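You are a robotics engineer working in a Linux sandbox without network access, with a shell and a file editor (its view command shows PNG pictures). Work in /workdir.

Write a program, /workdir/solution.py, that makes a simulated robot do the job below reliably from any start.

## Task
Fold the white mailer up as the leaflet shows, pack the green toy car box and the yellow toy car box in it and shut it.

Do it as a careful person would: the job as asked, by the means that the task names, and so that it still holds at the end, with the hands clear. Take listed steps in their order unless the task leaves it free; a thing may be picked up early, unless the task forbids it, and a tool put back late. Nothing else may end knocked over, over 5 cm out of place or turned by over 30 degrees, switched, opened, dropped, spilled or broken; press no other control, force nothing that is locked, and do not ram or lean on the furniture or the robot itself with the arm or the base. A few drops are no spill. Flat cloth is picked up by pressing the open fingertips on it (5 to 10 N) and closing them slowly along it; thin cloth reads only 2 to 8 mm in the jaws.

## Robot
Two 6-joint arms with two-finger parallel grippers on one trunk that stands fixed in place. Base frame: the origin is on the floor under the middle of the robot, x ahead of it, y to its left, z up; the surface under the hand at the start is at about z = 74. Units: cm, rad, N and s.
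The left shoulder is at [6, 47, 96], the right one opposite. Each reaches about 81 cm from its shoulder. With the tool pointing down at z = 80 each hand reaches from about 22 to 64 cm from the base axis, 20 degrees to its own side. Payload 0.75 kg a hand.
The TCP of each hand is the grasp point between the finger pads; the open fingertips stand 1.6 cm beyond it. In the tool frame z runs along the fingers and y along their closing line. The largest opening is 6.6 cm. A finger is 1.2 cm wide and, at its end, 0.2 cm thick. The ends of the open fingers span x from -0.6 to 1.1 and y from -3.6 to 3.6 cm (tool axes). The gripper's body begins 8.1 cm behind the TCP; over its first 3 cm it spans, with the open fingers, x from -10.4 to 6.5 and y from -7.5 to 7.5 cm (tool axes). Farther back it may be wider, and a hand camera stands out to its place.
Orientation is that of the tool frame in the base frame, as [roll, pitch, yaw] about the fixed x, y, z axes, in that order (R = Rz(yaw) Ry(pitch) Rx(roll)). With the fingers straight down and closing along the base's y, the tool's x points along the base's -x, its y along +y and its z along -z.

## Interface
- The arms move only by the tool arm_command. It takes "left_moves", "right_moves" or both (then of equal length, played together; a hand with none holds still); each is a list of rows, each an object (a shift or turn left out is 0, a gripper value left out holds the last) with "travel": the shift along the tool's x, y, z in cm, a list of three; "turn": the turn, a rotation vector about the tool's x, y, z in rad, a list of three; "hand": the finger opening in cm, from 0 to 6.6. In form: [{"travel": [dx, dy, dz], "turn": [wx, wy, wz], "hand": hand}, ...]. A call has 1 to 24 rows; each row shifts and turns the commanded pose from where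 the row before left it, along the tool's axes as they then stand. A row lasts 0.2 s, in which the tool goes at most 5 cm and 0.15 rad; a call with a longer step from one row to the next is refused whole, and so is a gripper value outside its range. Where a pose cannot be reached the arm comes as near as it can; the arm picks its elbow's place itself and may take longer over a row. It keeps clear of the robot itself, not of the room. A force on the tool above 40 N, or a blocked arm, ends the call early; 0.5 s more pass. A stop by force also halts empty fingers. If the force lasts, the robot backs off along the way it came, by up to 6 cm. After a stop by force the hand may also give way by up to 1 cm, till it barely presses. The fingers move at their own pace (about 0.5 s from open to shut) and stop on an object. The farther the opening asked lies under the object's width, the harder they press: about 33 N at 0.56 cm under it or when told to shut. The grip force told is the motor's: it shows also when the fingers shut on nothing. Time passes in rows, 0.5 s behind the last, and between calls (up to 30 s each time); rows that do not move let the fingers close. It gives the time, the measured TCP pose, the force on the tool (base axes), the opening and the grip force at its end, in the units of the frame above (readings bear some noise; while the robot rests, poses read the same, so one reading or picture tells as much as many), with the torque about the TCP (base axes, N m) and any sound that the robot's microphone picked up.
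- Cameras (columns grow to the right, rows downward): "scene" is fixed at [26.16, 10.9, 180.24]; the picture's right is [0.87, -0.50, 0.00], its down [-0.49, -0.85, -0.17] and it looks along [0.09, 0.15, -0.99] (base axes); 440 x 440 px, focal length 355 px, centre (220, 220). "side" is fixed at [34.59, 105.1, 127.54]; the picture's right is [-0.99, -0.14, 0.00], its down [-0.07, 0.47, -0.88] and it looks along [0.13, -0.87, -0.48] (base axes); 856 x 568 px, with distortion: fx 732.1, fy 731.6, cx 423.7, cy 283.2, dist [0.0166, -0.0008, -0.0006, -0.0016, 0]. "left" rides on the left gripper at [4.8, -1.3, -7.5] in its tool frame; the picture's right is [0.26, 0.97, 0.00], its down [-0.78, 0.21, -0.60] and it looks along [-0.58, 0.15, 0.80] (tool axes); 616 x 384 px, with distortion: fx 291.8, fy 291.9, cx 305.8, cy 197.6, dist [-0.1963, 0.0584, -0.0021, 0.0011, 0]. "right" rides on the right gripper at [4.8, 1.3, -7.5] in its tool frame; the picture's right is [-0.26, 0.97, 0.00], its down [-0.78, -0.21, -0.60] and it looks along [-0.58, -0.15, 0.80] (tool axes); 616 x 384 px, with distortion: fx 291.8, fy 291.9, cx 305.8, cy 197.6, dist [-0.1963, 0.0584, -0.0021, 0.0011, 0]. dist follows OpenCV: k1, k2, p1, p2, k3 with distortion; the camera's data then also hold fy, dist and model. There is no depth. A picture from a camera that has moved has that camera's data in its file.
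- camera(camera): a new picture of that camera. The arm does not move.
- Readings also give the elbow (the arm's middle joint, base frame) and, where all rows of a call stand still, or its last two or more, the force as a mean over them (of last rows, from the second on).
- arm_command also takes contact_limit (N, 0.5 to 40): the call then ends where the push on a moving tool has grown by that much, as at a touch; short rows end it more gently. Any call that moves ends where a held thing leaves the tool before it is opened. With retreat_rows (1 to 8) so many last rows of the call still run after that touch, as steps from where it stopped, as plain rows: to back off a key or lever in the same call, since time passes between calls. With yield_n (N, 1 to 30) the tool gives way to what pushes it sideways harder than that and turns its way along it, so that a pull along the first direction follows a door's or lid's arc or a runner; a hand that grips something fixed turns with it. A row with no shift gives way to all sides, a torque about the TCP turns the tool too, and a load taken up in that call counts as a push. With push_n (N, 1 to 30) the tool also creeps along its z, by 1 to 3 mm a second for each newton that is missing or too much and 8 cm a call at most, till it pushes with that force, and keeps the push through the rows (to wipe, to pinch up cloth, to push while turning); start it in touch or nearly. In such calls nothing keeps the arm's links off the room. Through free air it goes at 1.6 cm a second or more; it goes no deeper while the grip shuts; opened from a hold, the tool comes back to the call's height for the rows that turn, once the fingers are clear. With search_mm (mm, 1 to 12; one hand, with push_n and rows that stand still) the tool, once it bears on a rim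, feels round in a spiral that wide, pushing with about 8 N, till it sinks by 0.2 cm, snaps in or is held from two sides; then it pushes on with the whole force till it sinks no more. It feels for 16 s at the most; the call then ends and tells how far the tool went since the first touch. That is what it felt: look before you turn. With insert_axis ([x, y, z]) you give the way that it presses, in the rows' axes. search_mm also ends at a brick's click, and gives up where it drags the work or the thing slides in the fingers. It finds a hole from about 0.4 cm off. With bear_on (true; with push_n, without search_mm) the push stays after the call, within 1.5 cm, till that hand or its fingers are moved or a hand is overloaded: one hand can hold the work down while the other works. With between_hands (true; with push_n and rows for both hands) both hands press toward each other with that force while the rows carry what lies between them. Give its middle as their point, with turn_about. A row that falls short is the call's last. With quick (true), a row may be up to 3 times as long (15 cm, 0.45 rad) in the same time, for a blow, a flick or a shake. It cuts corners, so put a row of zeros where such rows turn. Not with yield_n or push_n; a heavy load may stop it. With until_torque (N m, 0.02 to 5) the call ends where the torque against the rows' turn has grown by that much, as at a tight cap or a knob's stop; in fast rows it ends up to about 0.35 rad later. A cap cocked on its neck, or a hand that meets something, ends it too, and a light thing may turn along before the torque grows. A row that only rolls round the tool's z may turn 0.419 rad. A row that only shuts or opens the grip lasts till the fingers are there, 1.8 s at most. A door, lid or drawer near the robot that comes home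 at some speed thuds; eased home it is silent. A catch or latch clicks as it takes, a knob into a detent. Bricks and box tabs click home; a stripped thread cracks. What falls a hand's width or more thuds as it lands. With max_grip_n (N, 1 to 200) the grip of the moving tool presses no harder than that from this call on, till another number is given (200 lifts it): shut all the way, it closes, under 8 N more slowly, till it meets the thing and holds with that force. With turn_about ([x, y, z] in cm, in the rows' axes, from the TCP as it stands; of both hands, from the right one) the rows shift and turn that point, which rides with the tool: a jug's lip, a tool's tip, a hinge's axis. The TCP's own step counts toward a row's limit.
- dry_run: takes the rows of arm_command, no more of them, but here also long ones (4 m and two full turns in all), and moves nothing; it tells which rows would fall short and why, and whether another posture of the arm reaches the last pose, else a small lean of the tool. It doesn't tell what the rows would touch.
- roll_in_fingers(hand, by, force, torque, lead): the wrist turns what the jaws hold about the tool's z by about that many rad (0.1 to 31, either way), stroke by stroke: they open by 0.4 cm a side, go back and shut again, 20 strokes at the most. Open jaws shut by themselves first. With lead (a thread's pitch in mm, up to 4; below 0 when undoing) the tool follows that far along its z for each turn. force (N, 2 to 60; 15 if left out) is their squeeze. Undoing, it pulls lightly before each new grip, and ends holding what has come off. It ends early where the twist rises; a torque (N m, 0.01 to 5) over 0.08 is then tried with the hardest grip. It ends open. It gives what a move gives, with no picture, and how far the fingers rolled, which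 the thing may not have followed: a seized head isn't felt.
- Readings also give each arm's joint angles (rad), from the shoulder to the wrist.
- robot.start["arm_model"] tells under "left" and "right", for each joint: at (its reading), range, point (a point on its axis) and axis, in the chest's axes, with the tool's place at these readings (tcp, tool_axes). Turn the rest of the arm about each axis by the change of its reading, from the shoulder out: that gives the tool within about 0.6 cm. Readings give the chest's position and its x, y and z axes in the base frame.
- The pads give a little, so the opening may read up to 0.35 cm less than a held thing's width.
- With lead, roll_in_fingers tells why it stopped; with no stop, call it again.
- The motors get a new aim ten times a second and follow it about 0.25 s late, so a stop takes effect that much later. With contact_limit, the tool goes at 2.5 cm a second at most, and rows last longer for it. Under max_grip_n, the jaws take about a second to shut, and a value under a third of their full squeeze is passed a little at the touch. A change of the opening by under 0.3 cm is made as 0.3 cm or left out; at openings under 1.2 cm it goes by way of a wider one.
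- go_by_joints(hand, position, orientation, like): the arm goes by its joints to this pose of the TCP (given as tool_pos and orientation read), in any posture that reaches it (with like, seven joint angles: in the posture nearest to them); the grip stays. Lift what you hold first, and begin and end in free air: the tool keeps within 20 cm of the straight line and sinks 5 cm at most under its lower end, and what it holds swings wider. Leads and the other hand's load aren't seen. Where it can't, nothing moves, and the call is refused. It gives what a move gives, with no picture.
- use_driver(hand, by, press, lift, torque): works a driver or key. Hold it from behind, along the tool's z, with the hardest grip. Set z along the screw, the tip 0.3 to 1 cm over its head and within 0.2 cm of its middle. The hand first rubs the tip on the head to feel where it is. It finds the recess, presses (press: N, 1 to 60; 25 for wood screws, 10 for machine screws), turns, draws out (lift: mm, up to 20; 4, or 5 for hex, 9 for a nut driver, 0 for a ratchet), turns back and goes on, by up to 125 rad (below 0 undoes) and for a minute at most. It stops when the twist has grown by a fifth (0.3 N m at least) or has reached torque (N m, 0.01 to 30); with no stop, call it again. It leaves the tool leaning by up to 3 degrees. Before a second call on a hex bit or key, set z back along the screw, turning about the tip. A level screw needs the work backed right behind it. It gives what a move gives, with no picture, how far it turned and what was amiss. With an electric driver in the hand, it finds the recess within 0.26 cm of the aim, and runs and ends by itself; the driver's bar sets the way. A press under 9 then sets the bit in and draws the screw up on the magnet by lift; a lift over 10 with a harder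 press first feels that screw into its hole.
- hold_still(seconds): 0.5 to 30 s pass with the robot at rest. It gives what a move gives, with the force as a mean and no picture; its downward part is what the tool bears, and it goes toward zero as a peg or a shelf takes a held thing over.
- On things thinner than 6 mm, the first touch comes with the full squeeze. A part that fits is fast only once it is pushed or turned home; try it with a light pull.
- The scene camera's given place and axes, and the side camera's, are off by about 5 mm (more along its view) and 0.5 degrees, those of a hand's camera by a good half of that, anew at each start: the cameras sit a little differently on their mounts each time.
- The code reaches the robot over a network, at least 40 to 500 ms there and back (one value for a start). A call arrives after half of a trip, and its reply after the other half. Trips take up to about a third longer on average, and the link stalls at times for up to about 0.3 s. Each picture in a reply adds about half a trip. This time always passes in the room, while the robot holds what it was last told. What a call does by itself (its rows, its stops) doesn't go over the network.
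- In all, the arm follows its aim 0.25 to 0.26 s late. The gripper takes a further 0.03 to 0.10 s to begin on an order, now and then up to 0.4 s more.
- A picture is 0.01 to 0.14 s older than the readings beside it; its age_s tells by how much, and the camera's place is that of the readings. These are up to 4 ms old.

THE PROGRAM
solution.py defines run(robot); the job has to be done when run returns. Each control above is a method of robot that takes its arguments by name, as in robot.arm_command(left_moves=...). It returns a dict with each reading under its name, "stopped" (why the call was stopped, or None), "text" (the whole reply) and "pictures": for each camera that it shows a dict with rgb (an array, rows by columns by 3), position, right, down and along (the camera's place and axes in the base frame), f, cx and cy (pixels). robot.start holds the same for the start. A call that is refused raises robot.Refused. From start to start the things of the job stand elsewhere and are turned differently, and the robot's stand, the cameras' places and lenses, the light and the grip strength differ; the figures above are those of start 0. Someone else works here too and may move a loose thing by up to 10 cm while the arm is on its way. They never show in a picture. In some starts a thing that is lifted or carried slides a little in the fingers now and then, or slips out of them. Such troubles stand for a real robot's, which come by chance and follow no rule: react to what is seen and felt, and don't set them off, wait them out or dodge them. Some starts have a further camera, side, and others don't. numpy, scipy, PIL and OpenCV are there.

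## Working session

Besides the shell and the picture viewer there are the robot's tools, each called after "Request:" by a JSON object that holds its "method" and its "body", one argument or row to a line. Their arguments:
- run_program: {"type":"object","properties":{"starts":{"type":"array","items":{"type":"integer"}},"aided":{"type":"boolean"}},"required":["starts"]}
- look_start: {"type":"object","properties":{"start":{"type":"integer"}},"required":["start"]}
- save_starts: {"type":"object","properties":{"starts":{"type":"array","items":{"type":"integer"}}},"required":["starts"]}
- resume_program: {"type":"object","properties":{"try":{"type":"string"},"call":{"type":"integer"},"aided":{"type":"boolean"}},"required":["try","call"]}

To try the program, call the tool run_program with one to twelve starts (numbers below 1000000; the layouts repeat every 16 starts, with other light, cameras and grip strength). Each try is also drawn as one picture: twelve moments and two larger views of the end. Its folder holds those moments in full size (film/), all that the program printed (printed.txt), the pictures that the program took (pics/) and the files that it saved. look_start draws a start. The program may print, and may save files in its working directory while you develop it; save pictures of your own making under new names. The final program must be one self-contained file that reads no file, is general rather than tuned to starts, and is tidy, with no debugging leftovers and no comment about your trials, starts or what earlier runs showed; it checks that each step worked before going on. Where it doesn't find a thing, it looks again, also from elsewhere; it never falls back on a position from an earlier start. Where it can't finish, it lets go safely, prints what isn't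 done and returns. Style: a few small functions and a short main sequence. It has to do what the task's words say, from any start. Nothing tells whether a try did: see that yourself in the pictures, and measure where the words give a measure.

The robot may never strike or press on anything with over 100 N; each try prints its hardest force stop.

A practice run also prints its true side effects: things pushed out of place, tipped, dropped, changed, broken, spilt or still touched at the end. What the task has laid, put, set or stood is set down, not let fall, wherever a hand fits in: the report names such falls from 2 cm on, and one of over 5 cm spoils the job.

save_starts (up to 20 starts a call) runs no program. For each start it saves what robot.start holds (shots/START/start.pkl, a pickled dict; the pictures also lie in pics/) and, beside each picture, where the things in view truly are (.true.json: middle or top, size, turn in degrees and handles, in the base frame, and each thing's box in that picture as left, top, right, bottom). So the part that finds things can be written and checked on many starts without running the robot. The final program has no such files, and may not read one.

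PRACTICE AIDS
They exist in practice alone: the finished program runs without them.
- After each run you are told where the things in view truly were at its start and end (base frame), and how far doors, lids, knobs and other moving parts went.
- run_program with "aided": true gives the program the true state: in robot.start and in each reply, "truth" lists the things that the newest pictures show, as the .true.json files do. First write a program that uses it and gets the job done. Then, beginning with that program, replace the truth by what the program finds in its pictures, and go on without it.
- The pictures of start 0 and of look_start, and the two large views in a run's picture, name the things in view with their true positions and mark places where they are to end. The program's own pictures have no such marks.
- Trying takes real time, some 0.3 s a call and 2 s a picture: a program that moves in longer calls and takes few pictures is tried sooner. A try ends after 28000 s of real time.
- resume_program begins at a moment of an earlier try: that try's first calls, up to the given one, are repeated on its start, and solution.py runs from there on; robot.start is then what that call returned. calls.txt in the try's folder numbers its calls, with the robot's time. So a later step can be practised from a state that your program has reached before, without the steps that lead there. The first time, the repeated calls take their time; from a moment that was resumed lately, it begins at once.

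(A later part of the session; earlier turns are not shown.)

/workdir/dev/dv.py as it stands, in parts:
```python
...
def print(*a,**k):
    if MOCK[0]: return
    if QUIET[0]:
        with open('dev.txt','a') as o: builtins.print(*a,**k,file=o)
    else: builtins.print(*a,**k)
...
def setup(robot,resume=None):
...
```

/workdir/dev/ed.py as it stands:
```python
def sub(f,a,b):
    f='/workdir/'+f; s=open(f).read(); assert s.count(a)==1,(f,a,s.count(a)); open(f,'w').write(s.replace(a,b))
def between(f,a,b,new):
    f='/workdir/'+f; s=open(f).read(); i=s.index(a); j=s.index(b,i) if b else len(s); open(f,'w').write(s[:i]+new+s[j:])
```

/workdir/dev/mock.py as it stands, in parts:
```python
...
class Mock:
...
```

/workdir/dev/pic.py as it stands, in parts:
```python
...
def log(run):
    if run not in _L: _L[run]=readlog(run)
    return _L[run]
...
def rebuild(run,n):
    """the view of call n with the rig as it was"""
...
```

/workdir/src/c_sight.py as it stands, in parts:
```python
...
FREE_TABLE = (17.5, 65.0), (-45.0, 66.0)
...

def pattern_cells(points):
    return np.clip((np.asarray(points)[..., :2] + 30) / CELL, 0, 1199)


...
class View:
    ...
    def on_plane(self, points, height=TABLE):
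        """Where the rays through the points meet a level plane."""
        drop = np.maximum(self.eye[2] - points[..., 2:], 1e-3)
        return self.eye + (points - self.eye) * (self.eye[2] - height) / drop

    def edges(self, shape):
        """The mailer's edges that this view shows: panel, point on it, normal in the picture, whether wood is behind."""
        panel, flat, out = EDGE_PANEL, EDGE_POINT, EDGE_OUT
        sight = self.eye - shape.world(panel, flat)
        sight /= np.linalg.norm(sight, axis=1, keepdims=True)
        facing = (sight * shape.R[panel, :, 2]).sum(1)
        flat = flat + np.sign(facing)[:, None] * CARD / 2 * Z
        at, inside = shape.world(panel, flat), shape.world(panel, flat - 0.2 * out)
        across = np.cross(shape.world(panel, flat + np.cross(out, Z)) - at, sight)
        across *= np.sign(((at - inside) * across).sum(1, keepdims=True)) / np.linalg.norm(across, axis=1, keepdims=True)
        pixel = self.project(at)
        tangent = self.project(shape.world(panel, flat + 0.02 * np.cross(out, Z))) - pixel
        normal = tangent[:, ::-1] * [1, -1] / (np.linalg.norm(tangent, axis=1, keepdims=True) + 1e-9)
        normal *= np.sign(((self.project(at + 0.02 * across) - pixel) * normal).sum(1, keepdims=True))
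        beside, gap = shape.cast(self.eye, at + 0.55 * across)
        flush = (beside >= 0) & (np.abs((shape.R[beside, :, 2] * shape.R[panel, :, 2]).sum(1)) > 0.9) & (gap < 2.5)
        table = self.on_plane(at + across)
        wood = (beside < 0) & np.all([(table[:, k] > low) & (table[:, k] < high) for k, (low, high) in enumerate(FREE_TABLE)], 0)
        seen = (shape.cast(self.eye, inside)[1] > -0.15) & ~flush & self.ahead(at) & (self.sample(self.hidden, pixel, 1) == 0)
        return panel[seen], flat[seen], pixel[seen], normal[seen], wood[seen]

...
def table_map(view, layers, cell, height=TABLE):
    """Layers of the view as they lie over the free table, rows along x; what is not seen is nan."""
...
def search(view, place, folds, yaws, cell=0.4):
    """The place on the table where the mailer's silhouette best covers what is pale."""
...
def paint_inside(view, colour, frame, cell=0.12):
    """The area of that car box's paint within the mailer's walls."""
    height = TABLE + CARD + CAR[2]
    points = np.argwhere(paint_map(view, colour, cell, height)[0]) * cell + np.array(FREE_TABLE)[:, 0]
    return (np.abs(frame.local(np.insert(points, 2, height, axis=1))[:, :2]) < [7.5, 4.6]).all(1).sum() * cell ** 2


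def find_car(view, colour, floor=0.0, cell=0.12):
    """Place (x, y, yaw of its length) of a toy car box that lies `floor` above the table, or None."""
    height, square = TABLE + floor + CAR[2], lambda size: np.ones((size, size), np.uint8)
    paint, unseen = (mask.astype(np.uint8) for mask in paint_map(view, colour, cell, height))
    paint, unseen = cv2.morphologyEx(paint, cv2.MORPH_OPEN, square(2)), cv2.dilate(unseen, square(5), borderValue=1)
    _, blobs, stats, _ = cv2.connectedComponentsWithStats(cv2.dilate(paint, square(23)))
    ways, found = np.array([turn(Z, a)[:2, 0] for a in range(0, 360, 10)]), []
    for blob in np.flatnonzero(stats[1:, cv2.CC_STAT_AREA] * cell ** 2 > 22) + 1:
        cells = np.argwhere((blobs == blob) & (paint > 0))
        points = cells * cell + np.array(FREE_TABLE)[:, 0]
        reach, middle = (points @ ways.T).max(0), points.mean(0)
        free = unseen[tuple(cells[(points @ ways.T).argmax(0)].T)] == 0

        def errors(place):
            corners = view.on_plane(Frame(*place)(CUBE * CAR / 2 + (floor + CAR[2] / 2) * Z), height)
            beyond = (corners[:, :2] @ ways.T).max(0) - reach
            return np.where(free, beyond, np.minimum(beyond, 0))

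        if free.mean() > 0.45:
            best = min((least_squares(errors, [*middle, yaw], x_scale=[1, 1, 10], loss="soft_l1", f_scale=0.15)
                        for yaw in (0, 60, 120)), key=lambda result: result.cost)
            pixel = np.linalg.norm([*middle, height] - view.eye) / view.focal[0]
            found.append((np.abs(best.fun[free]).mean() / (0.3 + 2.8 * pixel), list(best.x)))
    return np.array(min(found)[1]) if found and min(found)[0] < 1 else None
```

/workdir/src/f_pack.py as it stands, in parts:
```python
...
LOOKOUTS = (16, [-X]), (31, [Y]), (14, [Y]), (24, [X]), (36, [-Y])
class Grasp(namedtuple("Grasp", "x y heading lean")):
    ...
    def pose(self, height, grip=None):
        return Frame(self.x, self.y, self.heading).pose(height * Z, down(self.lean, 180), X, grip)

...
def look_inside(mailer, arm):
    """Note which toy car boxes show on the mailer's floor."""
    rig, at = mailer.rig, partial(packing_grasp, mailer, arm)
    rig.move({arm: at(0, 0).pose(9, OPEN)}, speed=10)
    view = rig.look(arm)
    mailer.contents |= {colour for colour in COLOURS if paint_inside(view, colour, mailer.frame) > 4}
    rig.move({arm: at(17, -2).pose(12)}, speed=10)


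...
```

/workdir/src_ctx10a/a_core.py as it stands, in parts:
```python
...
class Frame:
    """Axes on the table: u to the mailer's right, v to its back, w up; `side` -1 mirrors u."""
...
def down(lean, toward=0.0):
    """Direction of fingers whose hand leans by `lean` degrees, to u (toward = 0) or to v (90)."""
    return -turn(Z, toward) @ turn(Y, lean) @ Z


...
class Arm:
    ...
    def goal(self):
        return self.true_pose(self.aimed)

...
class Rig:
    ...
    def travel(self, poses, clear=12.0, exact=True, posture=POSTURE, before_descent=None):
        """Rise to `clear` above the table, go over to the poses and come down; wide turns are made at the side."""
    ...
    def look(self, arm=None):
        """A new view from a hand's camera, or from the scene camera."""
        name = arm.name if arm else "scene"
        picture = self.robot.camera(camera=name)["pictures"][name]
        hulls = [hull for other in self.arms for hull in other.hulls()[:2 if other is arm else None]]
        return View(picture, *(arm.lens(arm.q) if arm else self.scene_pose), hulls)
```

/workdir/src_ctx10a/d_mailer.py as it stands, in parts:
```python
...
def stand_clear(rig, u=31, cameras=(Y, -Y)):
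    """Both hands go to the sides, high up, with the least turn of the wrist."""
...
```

```bash
cd /workdir && cat > dev/t3.py <<'E'
"""car finder benchmark"""
import os; os.environ['OMP_NUM_THREADS']='1'; os.environ['OPENBLAS_NUM_THREADS']='1'
import sys; sys.path.insert(0,'/workdir/dev')
from pic import *
import multiprocessing
def one(run):
    out=[]
    for l in log(run):
        if l['kind']!='camera' or 'truth' not in l['r'] or not re.search('spot_car|pick_car|pack_car|look_inside',l['site']): continue
        try: v,l,b,arm=rebuild(run,l['n'])
        except ValueError: continue
        T={t['name'].split()[0]:t for t in l['r']['truth'] if 'toy' in t['name']}
        for c in COLOURS:
            if re.search(r'(pack_car:15[34]|look_inside:\d+)$',l['site']):
                out.append((run,l['n'],'inside',c,round(paint_inside(v,c,Frame(*l['place'])),1),c in T and T[c]['centre'][2]>75.1)); continue
            fl=T[c]['centre'][2]-74.9 if c in T else 0
            p=find_car(v,c,fl)
            e=None if p is None else 99 if c not in T else np.r_[p[:2]-T[c]['centre'][:2],(p[2]-T[c]['yaw']+90)%180-90]
            near=c in T and arm and np.linalg.norm(arm.now.tip-T[c]['centre'])<5
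            out.append((run,l['n'],'near' if near else 'scene' if not arm else 'far',c,e,c in T))
    return out
if __name__=='__main__':
    runs=[d.split('/')[-1] for d in sorted(glob.glob(f'/workdir/runs/{sys.argv[1]}*'))]
    with multiprocessing.Pool(2) as p: R=sum(p.map(one,runs,1),[])
    I=[r for r in R if r[2]=='inside']; print('inside',sorted(r[4] for r in I if r[5]),'not',sorted(r[4] for r in I if not r[5]))
    for k in('near','scene','far'):
        A=[r for r in R if r[2]==k]; F=[r for r in A if r[4] is not None]
        print(k,len(A),'found',len(F),'bad',[(r[0][1:3]+r[0][9:],r[1],r[3][0],np.round(r[4],1)) for r in F if (np.abs(r[4])>([1.1,1.1,4] if k=='near' else [2.5,2.5,12])).any()][:14])
        if k=='near': print('  missed',[(r[0],r[1]) for r in A if r[4] is None])
E
time python dev/t3.py '05[56]'
```

```text
inside [np.float64(6.7), np.float64(7.1), np.float64(7.9), np.float64(8.0), np.float64(9.3), np.float64(9.4), np.float64(9.5), np.float64(9.5), np.float64(9.7), np.float64(10.1), np.float64(10.3), np.float64(10.4), np.float64(10.5), np.float64(10.7), np.float64(10.8), np.float64(10.9), np.float64(11.0), np.float64(11.1), np.float64(11.1), np.float64(11.1), np.float64(11.2), np.float64(11.2), np.float64(11.4), np.float64(11.6), np.float64(11.6), np.float64(11.8), np.float64(11.9), np.float64(12.6)] not [np.float64(0.0), np.float64(0.0), np.float64(0.0), np.float64(0.0), np.float64(0.0), np.float64(0.0), np.float64(0.0), np.float64(0.0), np.float64(0.0), np.float64(0.0)]
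near 66 found 66 bad [('569', 33, 'y', array([ 1.2,  0.3, -0.9]))]
  missed []
scene 304 found 149 bad [('552', 480, 'g', array([  1.3,  -0.6, -15.3])), ('554', 21, 'g', array([ -0.3,  -1.9, -15. ])), ('554', 24, 'g', array([ -0.2,  -1.9, -15. ])), ('556', 68, 'y', array([  0.2,   0.5, -53.8])), ('5610', 683, 'g', array([  0.9,   0.4, -12. ])), ('5610', 771, 'g', array([  0.8,   0.6, -12. ])), ('5610', 803, 'g', array([  0.7,   0.4, -12. ])), ('566', 68, 'y', array([  0.5,   0.5, -55.3])), ('566', 477, 'y', array([  0.6,   0.6, -52.7])), ('566', 543, 'g', array([ -0.9,   0.4, -20.4])), ('568', 595, 'g', array([  1.3,   1. , -20. ])), ('568', 618, 'y', array([ 0.1,  1. , 20. ]))]
far 352 found 79 bad [('5610', 818, 'g', array([ -1.6,   1. , -22.5])), ('5611', 520, 'g', array([-17.6,  65.7, -61. ])), ('565', 52, 'g', array([-0.4, -1.2, 16. ]))]
real	0m45.408s
user	1m18.954s
sys	0m7.058s
```

```bash
cd /workdir && python - <<'E'
import sys; sys.path.insert(0,'dev')
from ed import *
sub('src/f_pack.py','mailer.frame) > 4}','mailer.frame) > 3}')
sub('src/c_sight.py','''            found.append((np.abs(best.fun[free]).mean() / (0.3 + 2.8 * pixel), list(best.x)))
''','''            if on_free_table(best.x):
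                found.append((np.abs(best.fun[free]).mean() / (0.3 + 2.8 * pixel), list(best.x)))
''')
sub('src/c_sight.py','''        table = self.on_plane(at + across)
        wood = (beside < 0) & np.all([(table[:, k] > low) & (table[:, k] < high) for k, (low, high) in enumerate(FREE_TABLE)], 0)
''','''        wood = (beside < 0) & on_free_table(self.on_plane(at + across))
''')
sub('src/c_sight.py','''def pattern_cells(''','''def on_free_table(points):
    low, high = np.transpose(FREE_TABLE)
    return ((points[..., :2] > low) & (points[..., :2] < high)).all(-1)


def pattern_cells(''')
E
cat > dev/t4.py <<'E'
import sys; sys.path.insert(0,'/workdir/dev')
from mock import *
ims=[]
for start in (5,6):
    M=Mock(pickle.load(open(f'/workdir/shots/{start}/start.pkl','rb'))); M.tag=''; b,m=setup(M)
    b.travel({arm: Frame(*WORK, arm.side).pose([23, 0.5, 12], down(20), X, OPEN) for arm in b.arms}, clear=9, exact=False)
    col=[]
    for lk in (None,*LOOKOUTS):
        if lk:
            b.travel({arm: Pose(arm.home + 10 * Z, arm.goal.R) for arm in b.arms}); stand_clear(b,*lk)
        S=[~np.isnan(table_map(v,[v.pale],0.5,75.8)[0]) for v in (b.look(a) for a in (None,*b.arms))]
        im=np.stack(S,-1).astype(np.uint8)*200; im[:,[30,90,130,190]]=255; im[[15,75]]=255
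        col.append(cv2.copyMakeBorder(cv2.resize(im[::-1,::-1],None,fx=2,fy=1.4,interpolation=0),2,2,2,2,0,value=(90,90,90)))
    ims.append(np.vstack(col))
cv2.imwrite('/workdir/view/a.png',np.hstack(ims))
E
python dev/t4.py
```

```text
(no output)
```

View /workdir/view/a.png

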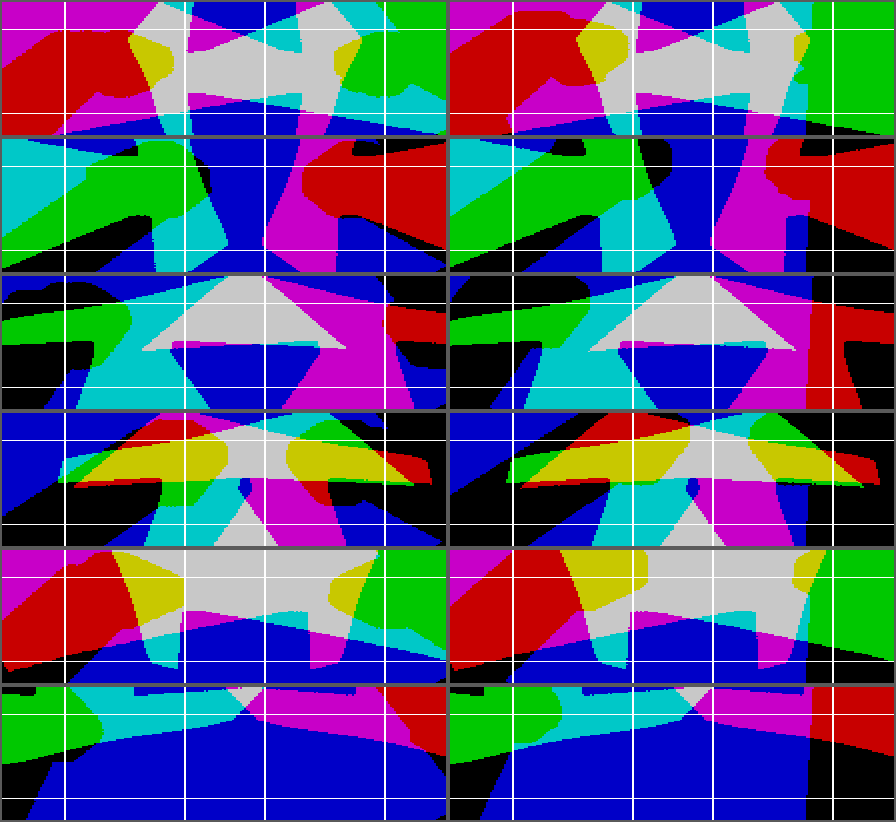

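```bash
cd /workdir; ls; wc -l src/*.py dev/*.py; cat solution.py; cat src/a_core.py
```

```text
dev
pics
runs
shots
solution.py
src
src_ctx10a
src_ctx5a
src_ctx6a
src_ctx7a
src_ctx8a
src_ctx9a
start0
view
   396 src/a_core.py
    44 src/b_model.py
   274 src/c_sight.py
   176 src/d_mailer.py
   308 src/e_fold.py
   159 src/f_pack.py
    92 src/g_lid.py
   264 src/h_main.py
    26 dev/bench.py
   115 dev/bot.py
    13 dev/cal.py
    28 dev/cal2.py
   112 dev/dv.py
     4 dev/ed.py
    38 dev/flat.py
    18 dev/flk.py
    21 dev/fric.py
    28 dev/geom0.py
     6 dev/jq.py
    46 dev/kin.py
    46 dev/lib.py
   134 dev/mock.py
    19 dev/mont.py
    23 dev/outline.py
    31 dev/pic.py
    19 dev/plat.py
     6 dev/qs.py
    19 dev/reach.py
    16 dev/stiff.py
     9 dev/stiff2.py
    21 dev/summ.py
    19 dev/t1.py
     8 dev/t2.py
    29 dev/t3.py
    15 dev/t4.py
    15 dev/tr.py
    24 dev/vw.py
  2621 total
import sys; sys.path.insert(0,'/workdir/dev')
from dv import *
def run(robot): drive(robot)
"""Fold the white mailer, pack the two toy car boxes in it and shut it."""
import re
from collections import namedtuple
from contextlib import suppress
from functools import partial

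import cv2
import numpy as np
from scipy.ndimage import gaussian_filter, map_coordinates
from scipy.optimize import least_squares
from scipy.spatial.distance import cdist
from scipy.spatial.transform import Rotation

TABLE = 74.0
X, Y, Z = np.eye(3)


class Failure(Exception):
    """A step that could not be done."""


# ---------------------------------------------------------------- geometry

def unit(v):
    return np.asarray(v, float) / np.linalg.norm(v)


def turn(axis, degrees):
    return cv2.Rodrigues(np.asarray(axis, float) * np.radians(degrees))[0]


def rotvec(R):
    return Rotation.from_matrix(R).as_rotvec()


def spin(vector):
    return cv2.Rodrigues(np.asarray(vector, float))[0]


def aim(fingers, camera):
    """Tool axes with the fingers along one direction and the hand's camera toward another."""
    z = unit(fingers)
    y = unit(np.cross(z, camera))
    return np.column_stack([np.cross(y, z), y, z])


def camera_axes(picture):
    return Rotation.from_matrix(np.column_stack([picture[key] for key in ("right", "down", "along")])).as_matrix()


class Frame:
    """Axes on the table: u to the mailer's right, v to its back, w up; `side` -1 mirrors u."""

    def __init__(self, x, y, yaw, side=1):
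        self.place, self.side = np.array([x, y, yaw], float), side
        self.origin = np.array([x, y, TABLE])
        self.axes = turn(Z, yaw) @ np.diag([side, 1.0, 1.0])

    def __call__(self, point):
        return self.origin + np.asarray(point, float) @ self.axes.T

    def local(self, point):
        return (point - self.origin) @ self.axes

    def seen_by(self, arm):
        """The same axes with u pointing to that arm's side."""
        return Frame(*self.place, arm.side)

    def pose(self, point, fingers, camera, grip=0.0, finger=None, force=None):
        """Fingertips at a point; with `finger`, the one that lies that way is put there."""
        R = aim(self.axes @ fingers, self.axes @ camera)
        tip = self(point)
        if finger is not None:
            tip = tip - R[:, 1] * np.sign(R[:, 1] @ self.axes @ finger) * grip / 2
        return Pose(tip, R, grip, None if force is None else self.axes @ force)


def down(lean, toward=0.0):
    """Direction of fingers whose hand leans by `lean` degrees, to u (toward = 0) or to v (90)."""
    return -turn(Z, toward) @ turn(Y, lean) @ Z


# ---------------------------------------------------------------- arms

SHOULDER = np.array([6.0, -47.0, 96.0])
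JOINT_AXES = [Z, Y, Y, Z, Y, Z]
LINKS = np.array([[0, 0, 0], [5.955, 0, 30], [0, 0, 30], [0, 0, 0], [0, 0, 0], [0, 0, 19.97]])
JOINT_LOW = np.array([-3.054, -1.815, 0.035, -3.054, -1.833, -3.054])
JOINT_HIGH = np.array([3.054, 1.222, 3.107, 3.054, 2.199, 3.054])
POSTURE = np.array([0.8, 0.5, 1.2, 0, 1.5, 0])          # the wrist's usual branch
FLIPPED = POSTURE * [1, 1, 1, 1, -1, 1]
STIFFNESS = np.array([85, 300, 250, 30, 66, 20.0])      # N m / rad
SAG = np.radians([0, 2.35, 1.4, 3, 5, 0])               # per unit of gravity load
FRICTION = np.radians([0.22, 0, 0.3, 0.13, 0.15, 0.25])
LOAD_FRICTION = np.radians([0, 1.3, 1.0, 0, 0, 0])
TIP = 1.6                                               # fingertips beyond the TCP
OPEN = 6.6
FINGER = np.array([[x * k, y, z] for k in (1, -1) for x, y, z in [   # corners, from the tip of its pad
    (0.6, 0, 0), (0.6, 0.25, 0), (2.9, 0.4, -6.3), (2.9, 2.7, -6.3), (2, 0.6, -9.3), (2, 2.7, -9.3)]])
PALM = np.array([[x, y * k, z] for k in (1, -1) for x, y, z in [     # corners, from the fingertips
    (1.8, 7.5, -9.3), (-1.8, 7.5, -9.3), (1.8, 7.5, -12), (-1.8, 7.5, -12), (6.5, 2.5, -8.8), (6.5, 2.5, -11.2),
    (-10.4, 2.3, -11), (-10.4, 2.3, -15.5), (-6, 2.3, -11)]])
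CUBE = np.array([[x, y, z] for x in (1, -1) for y in (1, -1) for z in (1, -1)])
PLATFORM = 16.9, 83.0                                   # face and top of the robot's own base

# Fingertips, tool axes, opening and the push wanted there; with a posture, the way there goes by the joints.
Pose = namedtuple("Pose", "tip R grip force posture", defaults=(None, None, None))


def chain(q):
    """TCP pose of the right arm, with the place and axis of each joint."""
    p, R, places, axes = SHOULDER, np.eye(3), [], []
    for angle, axis, link in zip(q, JOINT_AXES, LINKS):
        places.append(p)
        axes.append(R @ axis)
        R = R @ spin(axis * angle)
        p = p + R @ link
    return p, R, np.array(places), np.array(axes)


def solve_chain(p, R, near):
    """Joint angles of the right arm for a TCP pose, in the posture nearest to `near`."""
    wrist = p - R @ LINKS[5] - SHOULDER
    upper, fore, kink = np.linalg.norm(LINKS[1]), LINKS[2, 2], np.arctan2(LINKS[1, 0], LINKS[1, 2])
    bend = np.arccos(np.clip((wrist @ wrist - upper ** 2 - fore ** 2) / (2 * upper * fore), -1, 1))
    waist = np.arctan2(wrist[1], wrist[0])
    lift = np.arctan2(np.hypot(*wrist[:2]), wrist[2]) - np.arctan2(fore * np.sin(bend), upper + fore * np.cos(bend))
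    W = (spin(Z * waist) @ spin(Y * (lift + bend))).T @ R
    roll, pitch, twist = np.arctan2(W[1, 2], W[0, 2]), np.arccos(np.clip(W[2, 2], -1, 1)), np.arctan2(W[2, 1], -W[2, 0])
    options = [np.array([waist, lift - kink, bend + kink, roll + k * np.pi, pitch * (1 - 2 * k), twist + k * np.pi])
               for k in (0, 1)]
    options = [near + (q - near + np.pi) % (2 * np.pi) - np.pi for q in options]
    return min(options, key=lambda q: np.abs(q - near) @ [0, 0, 0, 1, 3, 0.3])


class Arm:
    """One arm: where its fingertips truly are, and what to command to bring them somewhere.

    The left arm is the mirror image of the right one. `offset` holds the errors of the joint
    readings; sag, friction and the wanted push are fed forward through the joints' stiffness.
    """

    def __init__(self, name, reply):
        self.name = name
        self.side = 1 if name == "right" else -1
        self.mirror = np.diag([1.0, self.side, 1.0])
        self.home = np.array([36, 5 - 22 * self.side, TABLE + 14])
        self.offset = np.zeros(6)
        self.mount = np.zeros(6)
        self.bias = np.zeros(6)
        self.slip = np.zeros(6)
        self.push = np.zeros(3)
        self.read(reply)
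        self.resync()
        (p, R), picture = self.read_pose, reply["pictures"][name]
        self.lens_axes, self.lens_place = R.T @ camera_axes(picture), R.T @ (picture["position"] - p)

    def forward(self, q):
        p, R = chain(q)[:2]
        return self.mirror @ p, self.mirror @ R @ self.mirror

    def inverse(self, p, R, near):
        return solve_chain(self.mirror @ p, self.mirror @ R @ self.mirror, near)

    def read(self, reply):
        get = lambda key: np.array(reply[f"{self.name}_{key}"], float)
        self.read_pose = get("tool_pos"), Rotation.from_euler("xyz", get("orientation")).as_matrix()
        self.q = np.delete(get("joint angles"), 2)
        exact = self.inverse(*self.read_pose, self.q)
        if np.abs(exact - self.q).max() < 0.01:
            self.q = exact
        self.force, self.moment = get("contact_force"), get("moment")
        self.width, self.squeeze = float(get("width")), float(get("gripper_force"))

    def true_pose(self, q):
        p, R = self.forward(q + self.offset)
        return Pose(p + TIP * R[:, 2], R)

    @property
    def now(self):
        return self.true_pose(self.q)

    @property
    def goal(self):
        return self.true_pose(self.aimed)

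    def lens(self, q):
        """Axes and place of the hand's camera."""
        p, R = self.forward(q + self.offset)
        return R @ spin(self.mount[:3]) @ self.lens_axes, p + R @ (self.lens_place + self.mount[3:])

    def hulls(self):
        """Corners of the arm's parts: both fingers, then the rest."""
        (tip, R), joints = self.now[:2], chain(self.q + self.offset)[2] @ self.mirror
        fingers = [tip + (FINGER + self.width / 2 * Y) * [1, k, 1] @ R.T for k in (1, -1)]
        line = [*joints[1:4], tip - 12 * R[:, 2]]
        return fingers + [tip + PALM @ R.T] + [np.r_[a + 3.3 * CUBE, b + 3.3 * CUBE] for a, b in zip(line, line[1:])]

    @property
    def posture(self):
        """The branch that the wrist is in now."""
        return self.aimed * [1, 1, 1, 0.9, 1, 0]

    def joints_for(self, pose, near):
        return self.inverse(pose.tip - TIP * pose.R[:, 2], pose.R, near + self.offset) - self.offset

    def lead(self, q, slip, push):
        """How far the command has to run ahead of the joints."""
        p, R, places, axes = chain(q)
        lever = lambda point: np.cross(axes, point - places)
        joint = np.arange(6)
        load = -(0.5 * (joint < 2) * lever(places[2])[:, 2] + (joint < 3) * lever(places[3])[:, 2]
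                 + np.cross(axes, R @ [-1, 0, 9])[:, 2]) / 100
        torque = lever(p + TIP * R[:, 2]) @ (self.mirror @ push) / 100
        return -SAG * load + slip * (FRICTION + LOAD_FRICTION * np.abs(load)) + torque / STIFFNESS

    def resync(self):
        """Estimate the commanded pose from the readings, as needed after a stopped call."""
        p, R, places, axes = chain(self.q)
        torque = np.cross(axes, p - places) @ (self.mirror @ self.force) / 100
        torque += axes @ (self.side * self.mirror @ self.moment)
        self.aimed, self.slip, self.bias, self.push = self.q, np.zeros(6), np.zeros(6), np.zeros(3)
        self.command = self.q + self.lead(self.q, self.slip, self.push) - torque / STIFFNESS

    def learn(self):
        """In free air, take up what is left between aim and reading."""
        rest = self.command - self.q - self.lead(self.q, self.slip, self.push)
        if np.abs(rest).max() > 0.03:
            self.resync()
        else:
            self.bias, self.aimed = rest, self.q

    def rows_needed(self, last, goal, speed):
        (q, _, push), start = last, self.true_pose(last[0])
        rows = [np.linalg.norm(goal.tip - start.tip) / (0.2 * speed), np.linalg.norm(rotvec(start.R.T @ goal.R)) / 0.1,
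                np.linalg.norm(push - (0 if goal.force is None else goal.force)) / max(5, speed - 10)]
        if goal.posture is not None:
            rows.append(np.abs(self.joints_for(goal, goal.posture) - q) @ [14, 14, 12, 7.5, 7.5, 7.5])
        return max(1, int(np.ceil(max(rows) - 1e-6)))

    def leg(self, last, goal, count):
        """Joint angles, opening and push for `count` rows from the last ones to a pose."""
        (q0, _, push0), start = last, self.true_pose(last[0])
        push1 = np.zeros(3) if goal.force is None else np.asarray(goal.force, float)
        q, swing, track = q0, rotvec(start.R.T @ goal.R), []
        for t in np.arange(1, count + 1) / count:
            if goal.posture is None:
                q = self.joints_for(Pose(start.tip + t * (goal.tip - start.tip), start.R @ spin(t * swing)), q)
            else:
                q = q0 + t * (self.joints_for(goal, goal.posture) - q0)
            if 2.98 < abs(q[5]) < 3.2:
                q[5] = np.sign(q[5]) * 2.98
            if not within_reach(q):
                raise Failure(f"the {self.name} arm cannot reach {goal.tip.round()}")
            track.append((q, goal.grip, push0 + t * (push1 - push0)))
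        return track

    def row(self, q, grip, push):
        """The next row of arm_command, which brings the joints to q."""
        self.slip = np.clip(self.slip + (q - self.aimed) / 0.0015, -1, 1)
        p0, R0 = self.forward(self.command)
        self.aimed, self.push = q, push
        p1, R1 = self.forward(q + self.bias + self.lead(q, self.slip, push))
        shift, swing = p1 - p0, rotvec(R0.T @ R1)
        share = 1 / max(1, np.linalg.norm(shift) / 4.9, np.linalg.norm(swing) / 0.147)
        self.command = self.inverse(p0 + share * shift, R0 @ spin(share * swing), q)
        row = {"travel": (share * R0.T @ shift).tolist(), "turn": (share * swing).tolist()}
        return row if grip is None else dict(row, hand=float(grip))


def within_reach(q, margin=0.05):
    return bool((q > JOINT_LOW + margin).all() and (q < JOINT_HIGH - margin).all() and q[2] > 0.4)


def clear_of_platform(pose):
    corners = pose.tip + np.r_[PALM, FINGER + 3.3 * Y, -FINGER * [1, 1, -1] - 3.3 * Y] @ pose.R.T
    return bool(((corners[:, 0] > PLATFORM[0] + 2) | (corners[:, 2] > PLATFORM[1] + 3.5)).all())


class Rig:
    """Both arms of the robot, moved by way points of their true fingertips."""

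    def __init__(self, robot):
        self.robot = robot
        self.left, self.right = Arm("left", robot.start), Arm("right", robot.start)
        self.arms = self.left, self.right
        scene = robot.start["pictures"]["scene"]
        self.scene_pose = camera_axes(scene), np.array(scene["position"], float)
        self.reply, self.clicks = robot.start, 0

    def move(self, ways, speed=15.0, go_on=lambda: True):
        """Move each arm of `ways` through its poses, the arms keeping step.

        Card that slides off a finger reads as a lost grip and stops the call, so a way is resumed a few times.
        """
        ways, patience = {arm: [way] if isinstance(way, Pose) else list(way) for arm, way in ways.items()}, 4
        while True:
            tracks, legs = self.plan(ways, speed)
            row = self.play(tracks)
            if row is None:
                return
            short = "out of reach" in self.reply["text"]
            if short and all(np.linalg.norm(arm.now.tip - way[-1].tip) < 0.8 for arm, way in ways.items()):
                return
            patience -= 1 if "left the tool" in self.reply["text"] else 2
            if patience < 0 or not go_on():
                raise Failure(f"a move was cut short ({self.reply['stopped'] or 'out of reach'})")
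            ways = {arm: way[min(legs[row] + short, len(way) - 1):] for arm, way in ways.items()}

    def plan(self, ways, speed):
        """Joint angles, opening and push of each arm for each row, and the way point that each row heads for."""
        tracks, legs = {arm: [(arm.aimed, None, arm.push)] for arm in ways}, []
        for k in range(max(map(len, ways.values()))):
            goals = {arm: way[min(k, len(way) - 1)] for arm, way in ways.items()}
            count = max(arm.rows_needed(tracks[arm][-1], goal, speed) for arm, goal in goals.items())
            legs += [k] * count
            for arm, goal in goals.items():
                tracks[arm] += arm.leg(tracks[arm][-1], goal, count)
        return {arm: track[1:] for arm, track in tracks.items()}, legs

    def play(self, tracks):
        """Send the tracks; gives the row at which they were stopped, or None."""
        for start in range(0, len(next(iter(tracks.values()))), 24):
            moves = {f"{arm.name}_moves": [arm.row(*step) for step in track[start:start + 24]]
                     for arm, track in tracks.items()}
            if not self.send(tracks, **moves):
                row = re.search(r"in row (\d+)|: row (\d+)", self.reply["text"])
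                return start + (max(int(row[1] or row[2]) - 1, 0) if row else 0)
        return None

    def send(self, arms, **arguments):
        """One call of arm_command; False if it ended early."""
        try:
            reply = self.robot.arm_command(**arguments)
        except self.robot.Refused as refusal:
            for arm in arms:
                arm.resync()
            raise Failure(f"a move was refused ({refusal})") from refusal
        for arm in self.arms:
            arm.read(reply)
        self.reply, self.clicks = reply, self.clicks + str(reply.get("heard")).count("click")
        whole = not reply["stopped"] and "out of reach" not in reply["text"]
        for arm in () if whole else self.arms:
            arm.resync()
        return whole

    def swing(self, poses, posture=POSTURE):
        """Go by the joints to poses in free air."""
        self.move({arm: pose._replace(posture=posture) for arm, pose in poses.items()})

    def travel(self, poses, clear=12.0, exact=True, posture=POSTURE, before_descent=None):
        """Rise to `clear` above the table, go over to the poses and come down; wide turns are made at the side."""
        high = lambda pose: Pose(np.r_[pose.tip[:2], max(pose.tip[2], TABLE + clear)], pose.R, pose.grip)
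        low = {arm: high(arm.goal) for arm in poses if arm.goal.tip[2] < TABLE + clear - 0.3}
        if low:
            self.move(low)
        turning = [arm for arm, pose in poses.items() if np.abs(arm.joints_for(pose, posture) - arm.aimed).max() > 0.8]
        if turning:
            self.move({arm: Pose(arm.home, arm.goal.R, posture=arm.posture) for arm in turning})
            self.swing({arm: Pose(arm.home, poses[arm].R, poses[arm].grip) for arm in turning}, posture)
        self.swing({arm: high(pose) for arm, pose in poses.items()}, posture)
        for arm in poses:
            arm.learn()
        if before_descent:
            before_descent()
        if exact:
            self.move(poses)
            self.settle(poses, 0.25)

    def settle(self, poses, tolerance=0.12):
        """Move to poses in free air and correct until the fingertips are there."""
        for _ in range(3):
            poses = {arm: pose for arm, pose in poses.items() if np.linalg.norm(arm.now.tip - pose.tip) > tolerance}
            if not poses:
                break
            for arm in poses:
                arm.learn()
            self.move(poses)

    def insist(self, arm, pose):
        """Against a load, aim beyond a pose by what the fingertips fell short."""
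        extra = np.zeros(3)
        for _ in range(2):
            extra = np.clip(extra + pose.tip - arm.now.tip, -1.5, 1.5)
            if self.play(self.plan({arm: [pose._replace(tip=pose.tip + extra)]}, 3)[0]) is not None:
                break

    def grip(self, arm, width, squeeze=200):
        self.send([arm], **{f"{arm.name}_moves": [{"hand": float(width)}]}, max_grip_n=squeeze)

    def look(self, arm=None):
        """A new view from a hand's camera, or from the scene camera."""
        name = arm.name if arm else "scene"
        picture = self.robot.camera(camera=name)["pictures"][name]
        hulls = [hull for other in self.arms for hull in other.hulls()[:2 if other is arm else None]]
        return View(picture, *(arm.lens(arm.q) if arm else self.scene_pose), hulls)
```

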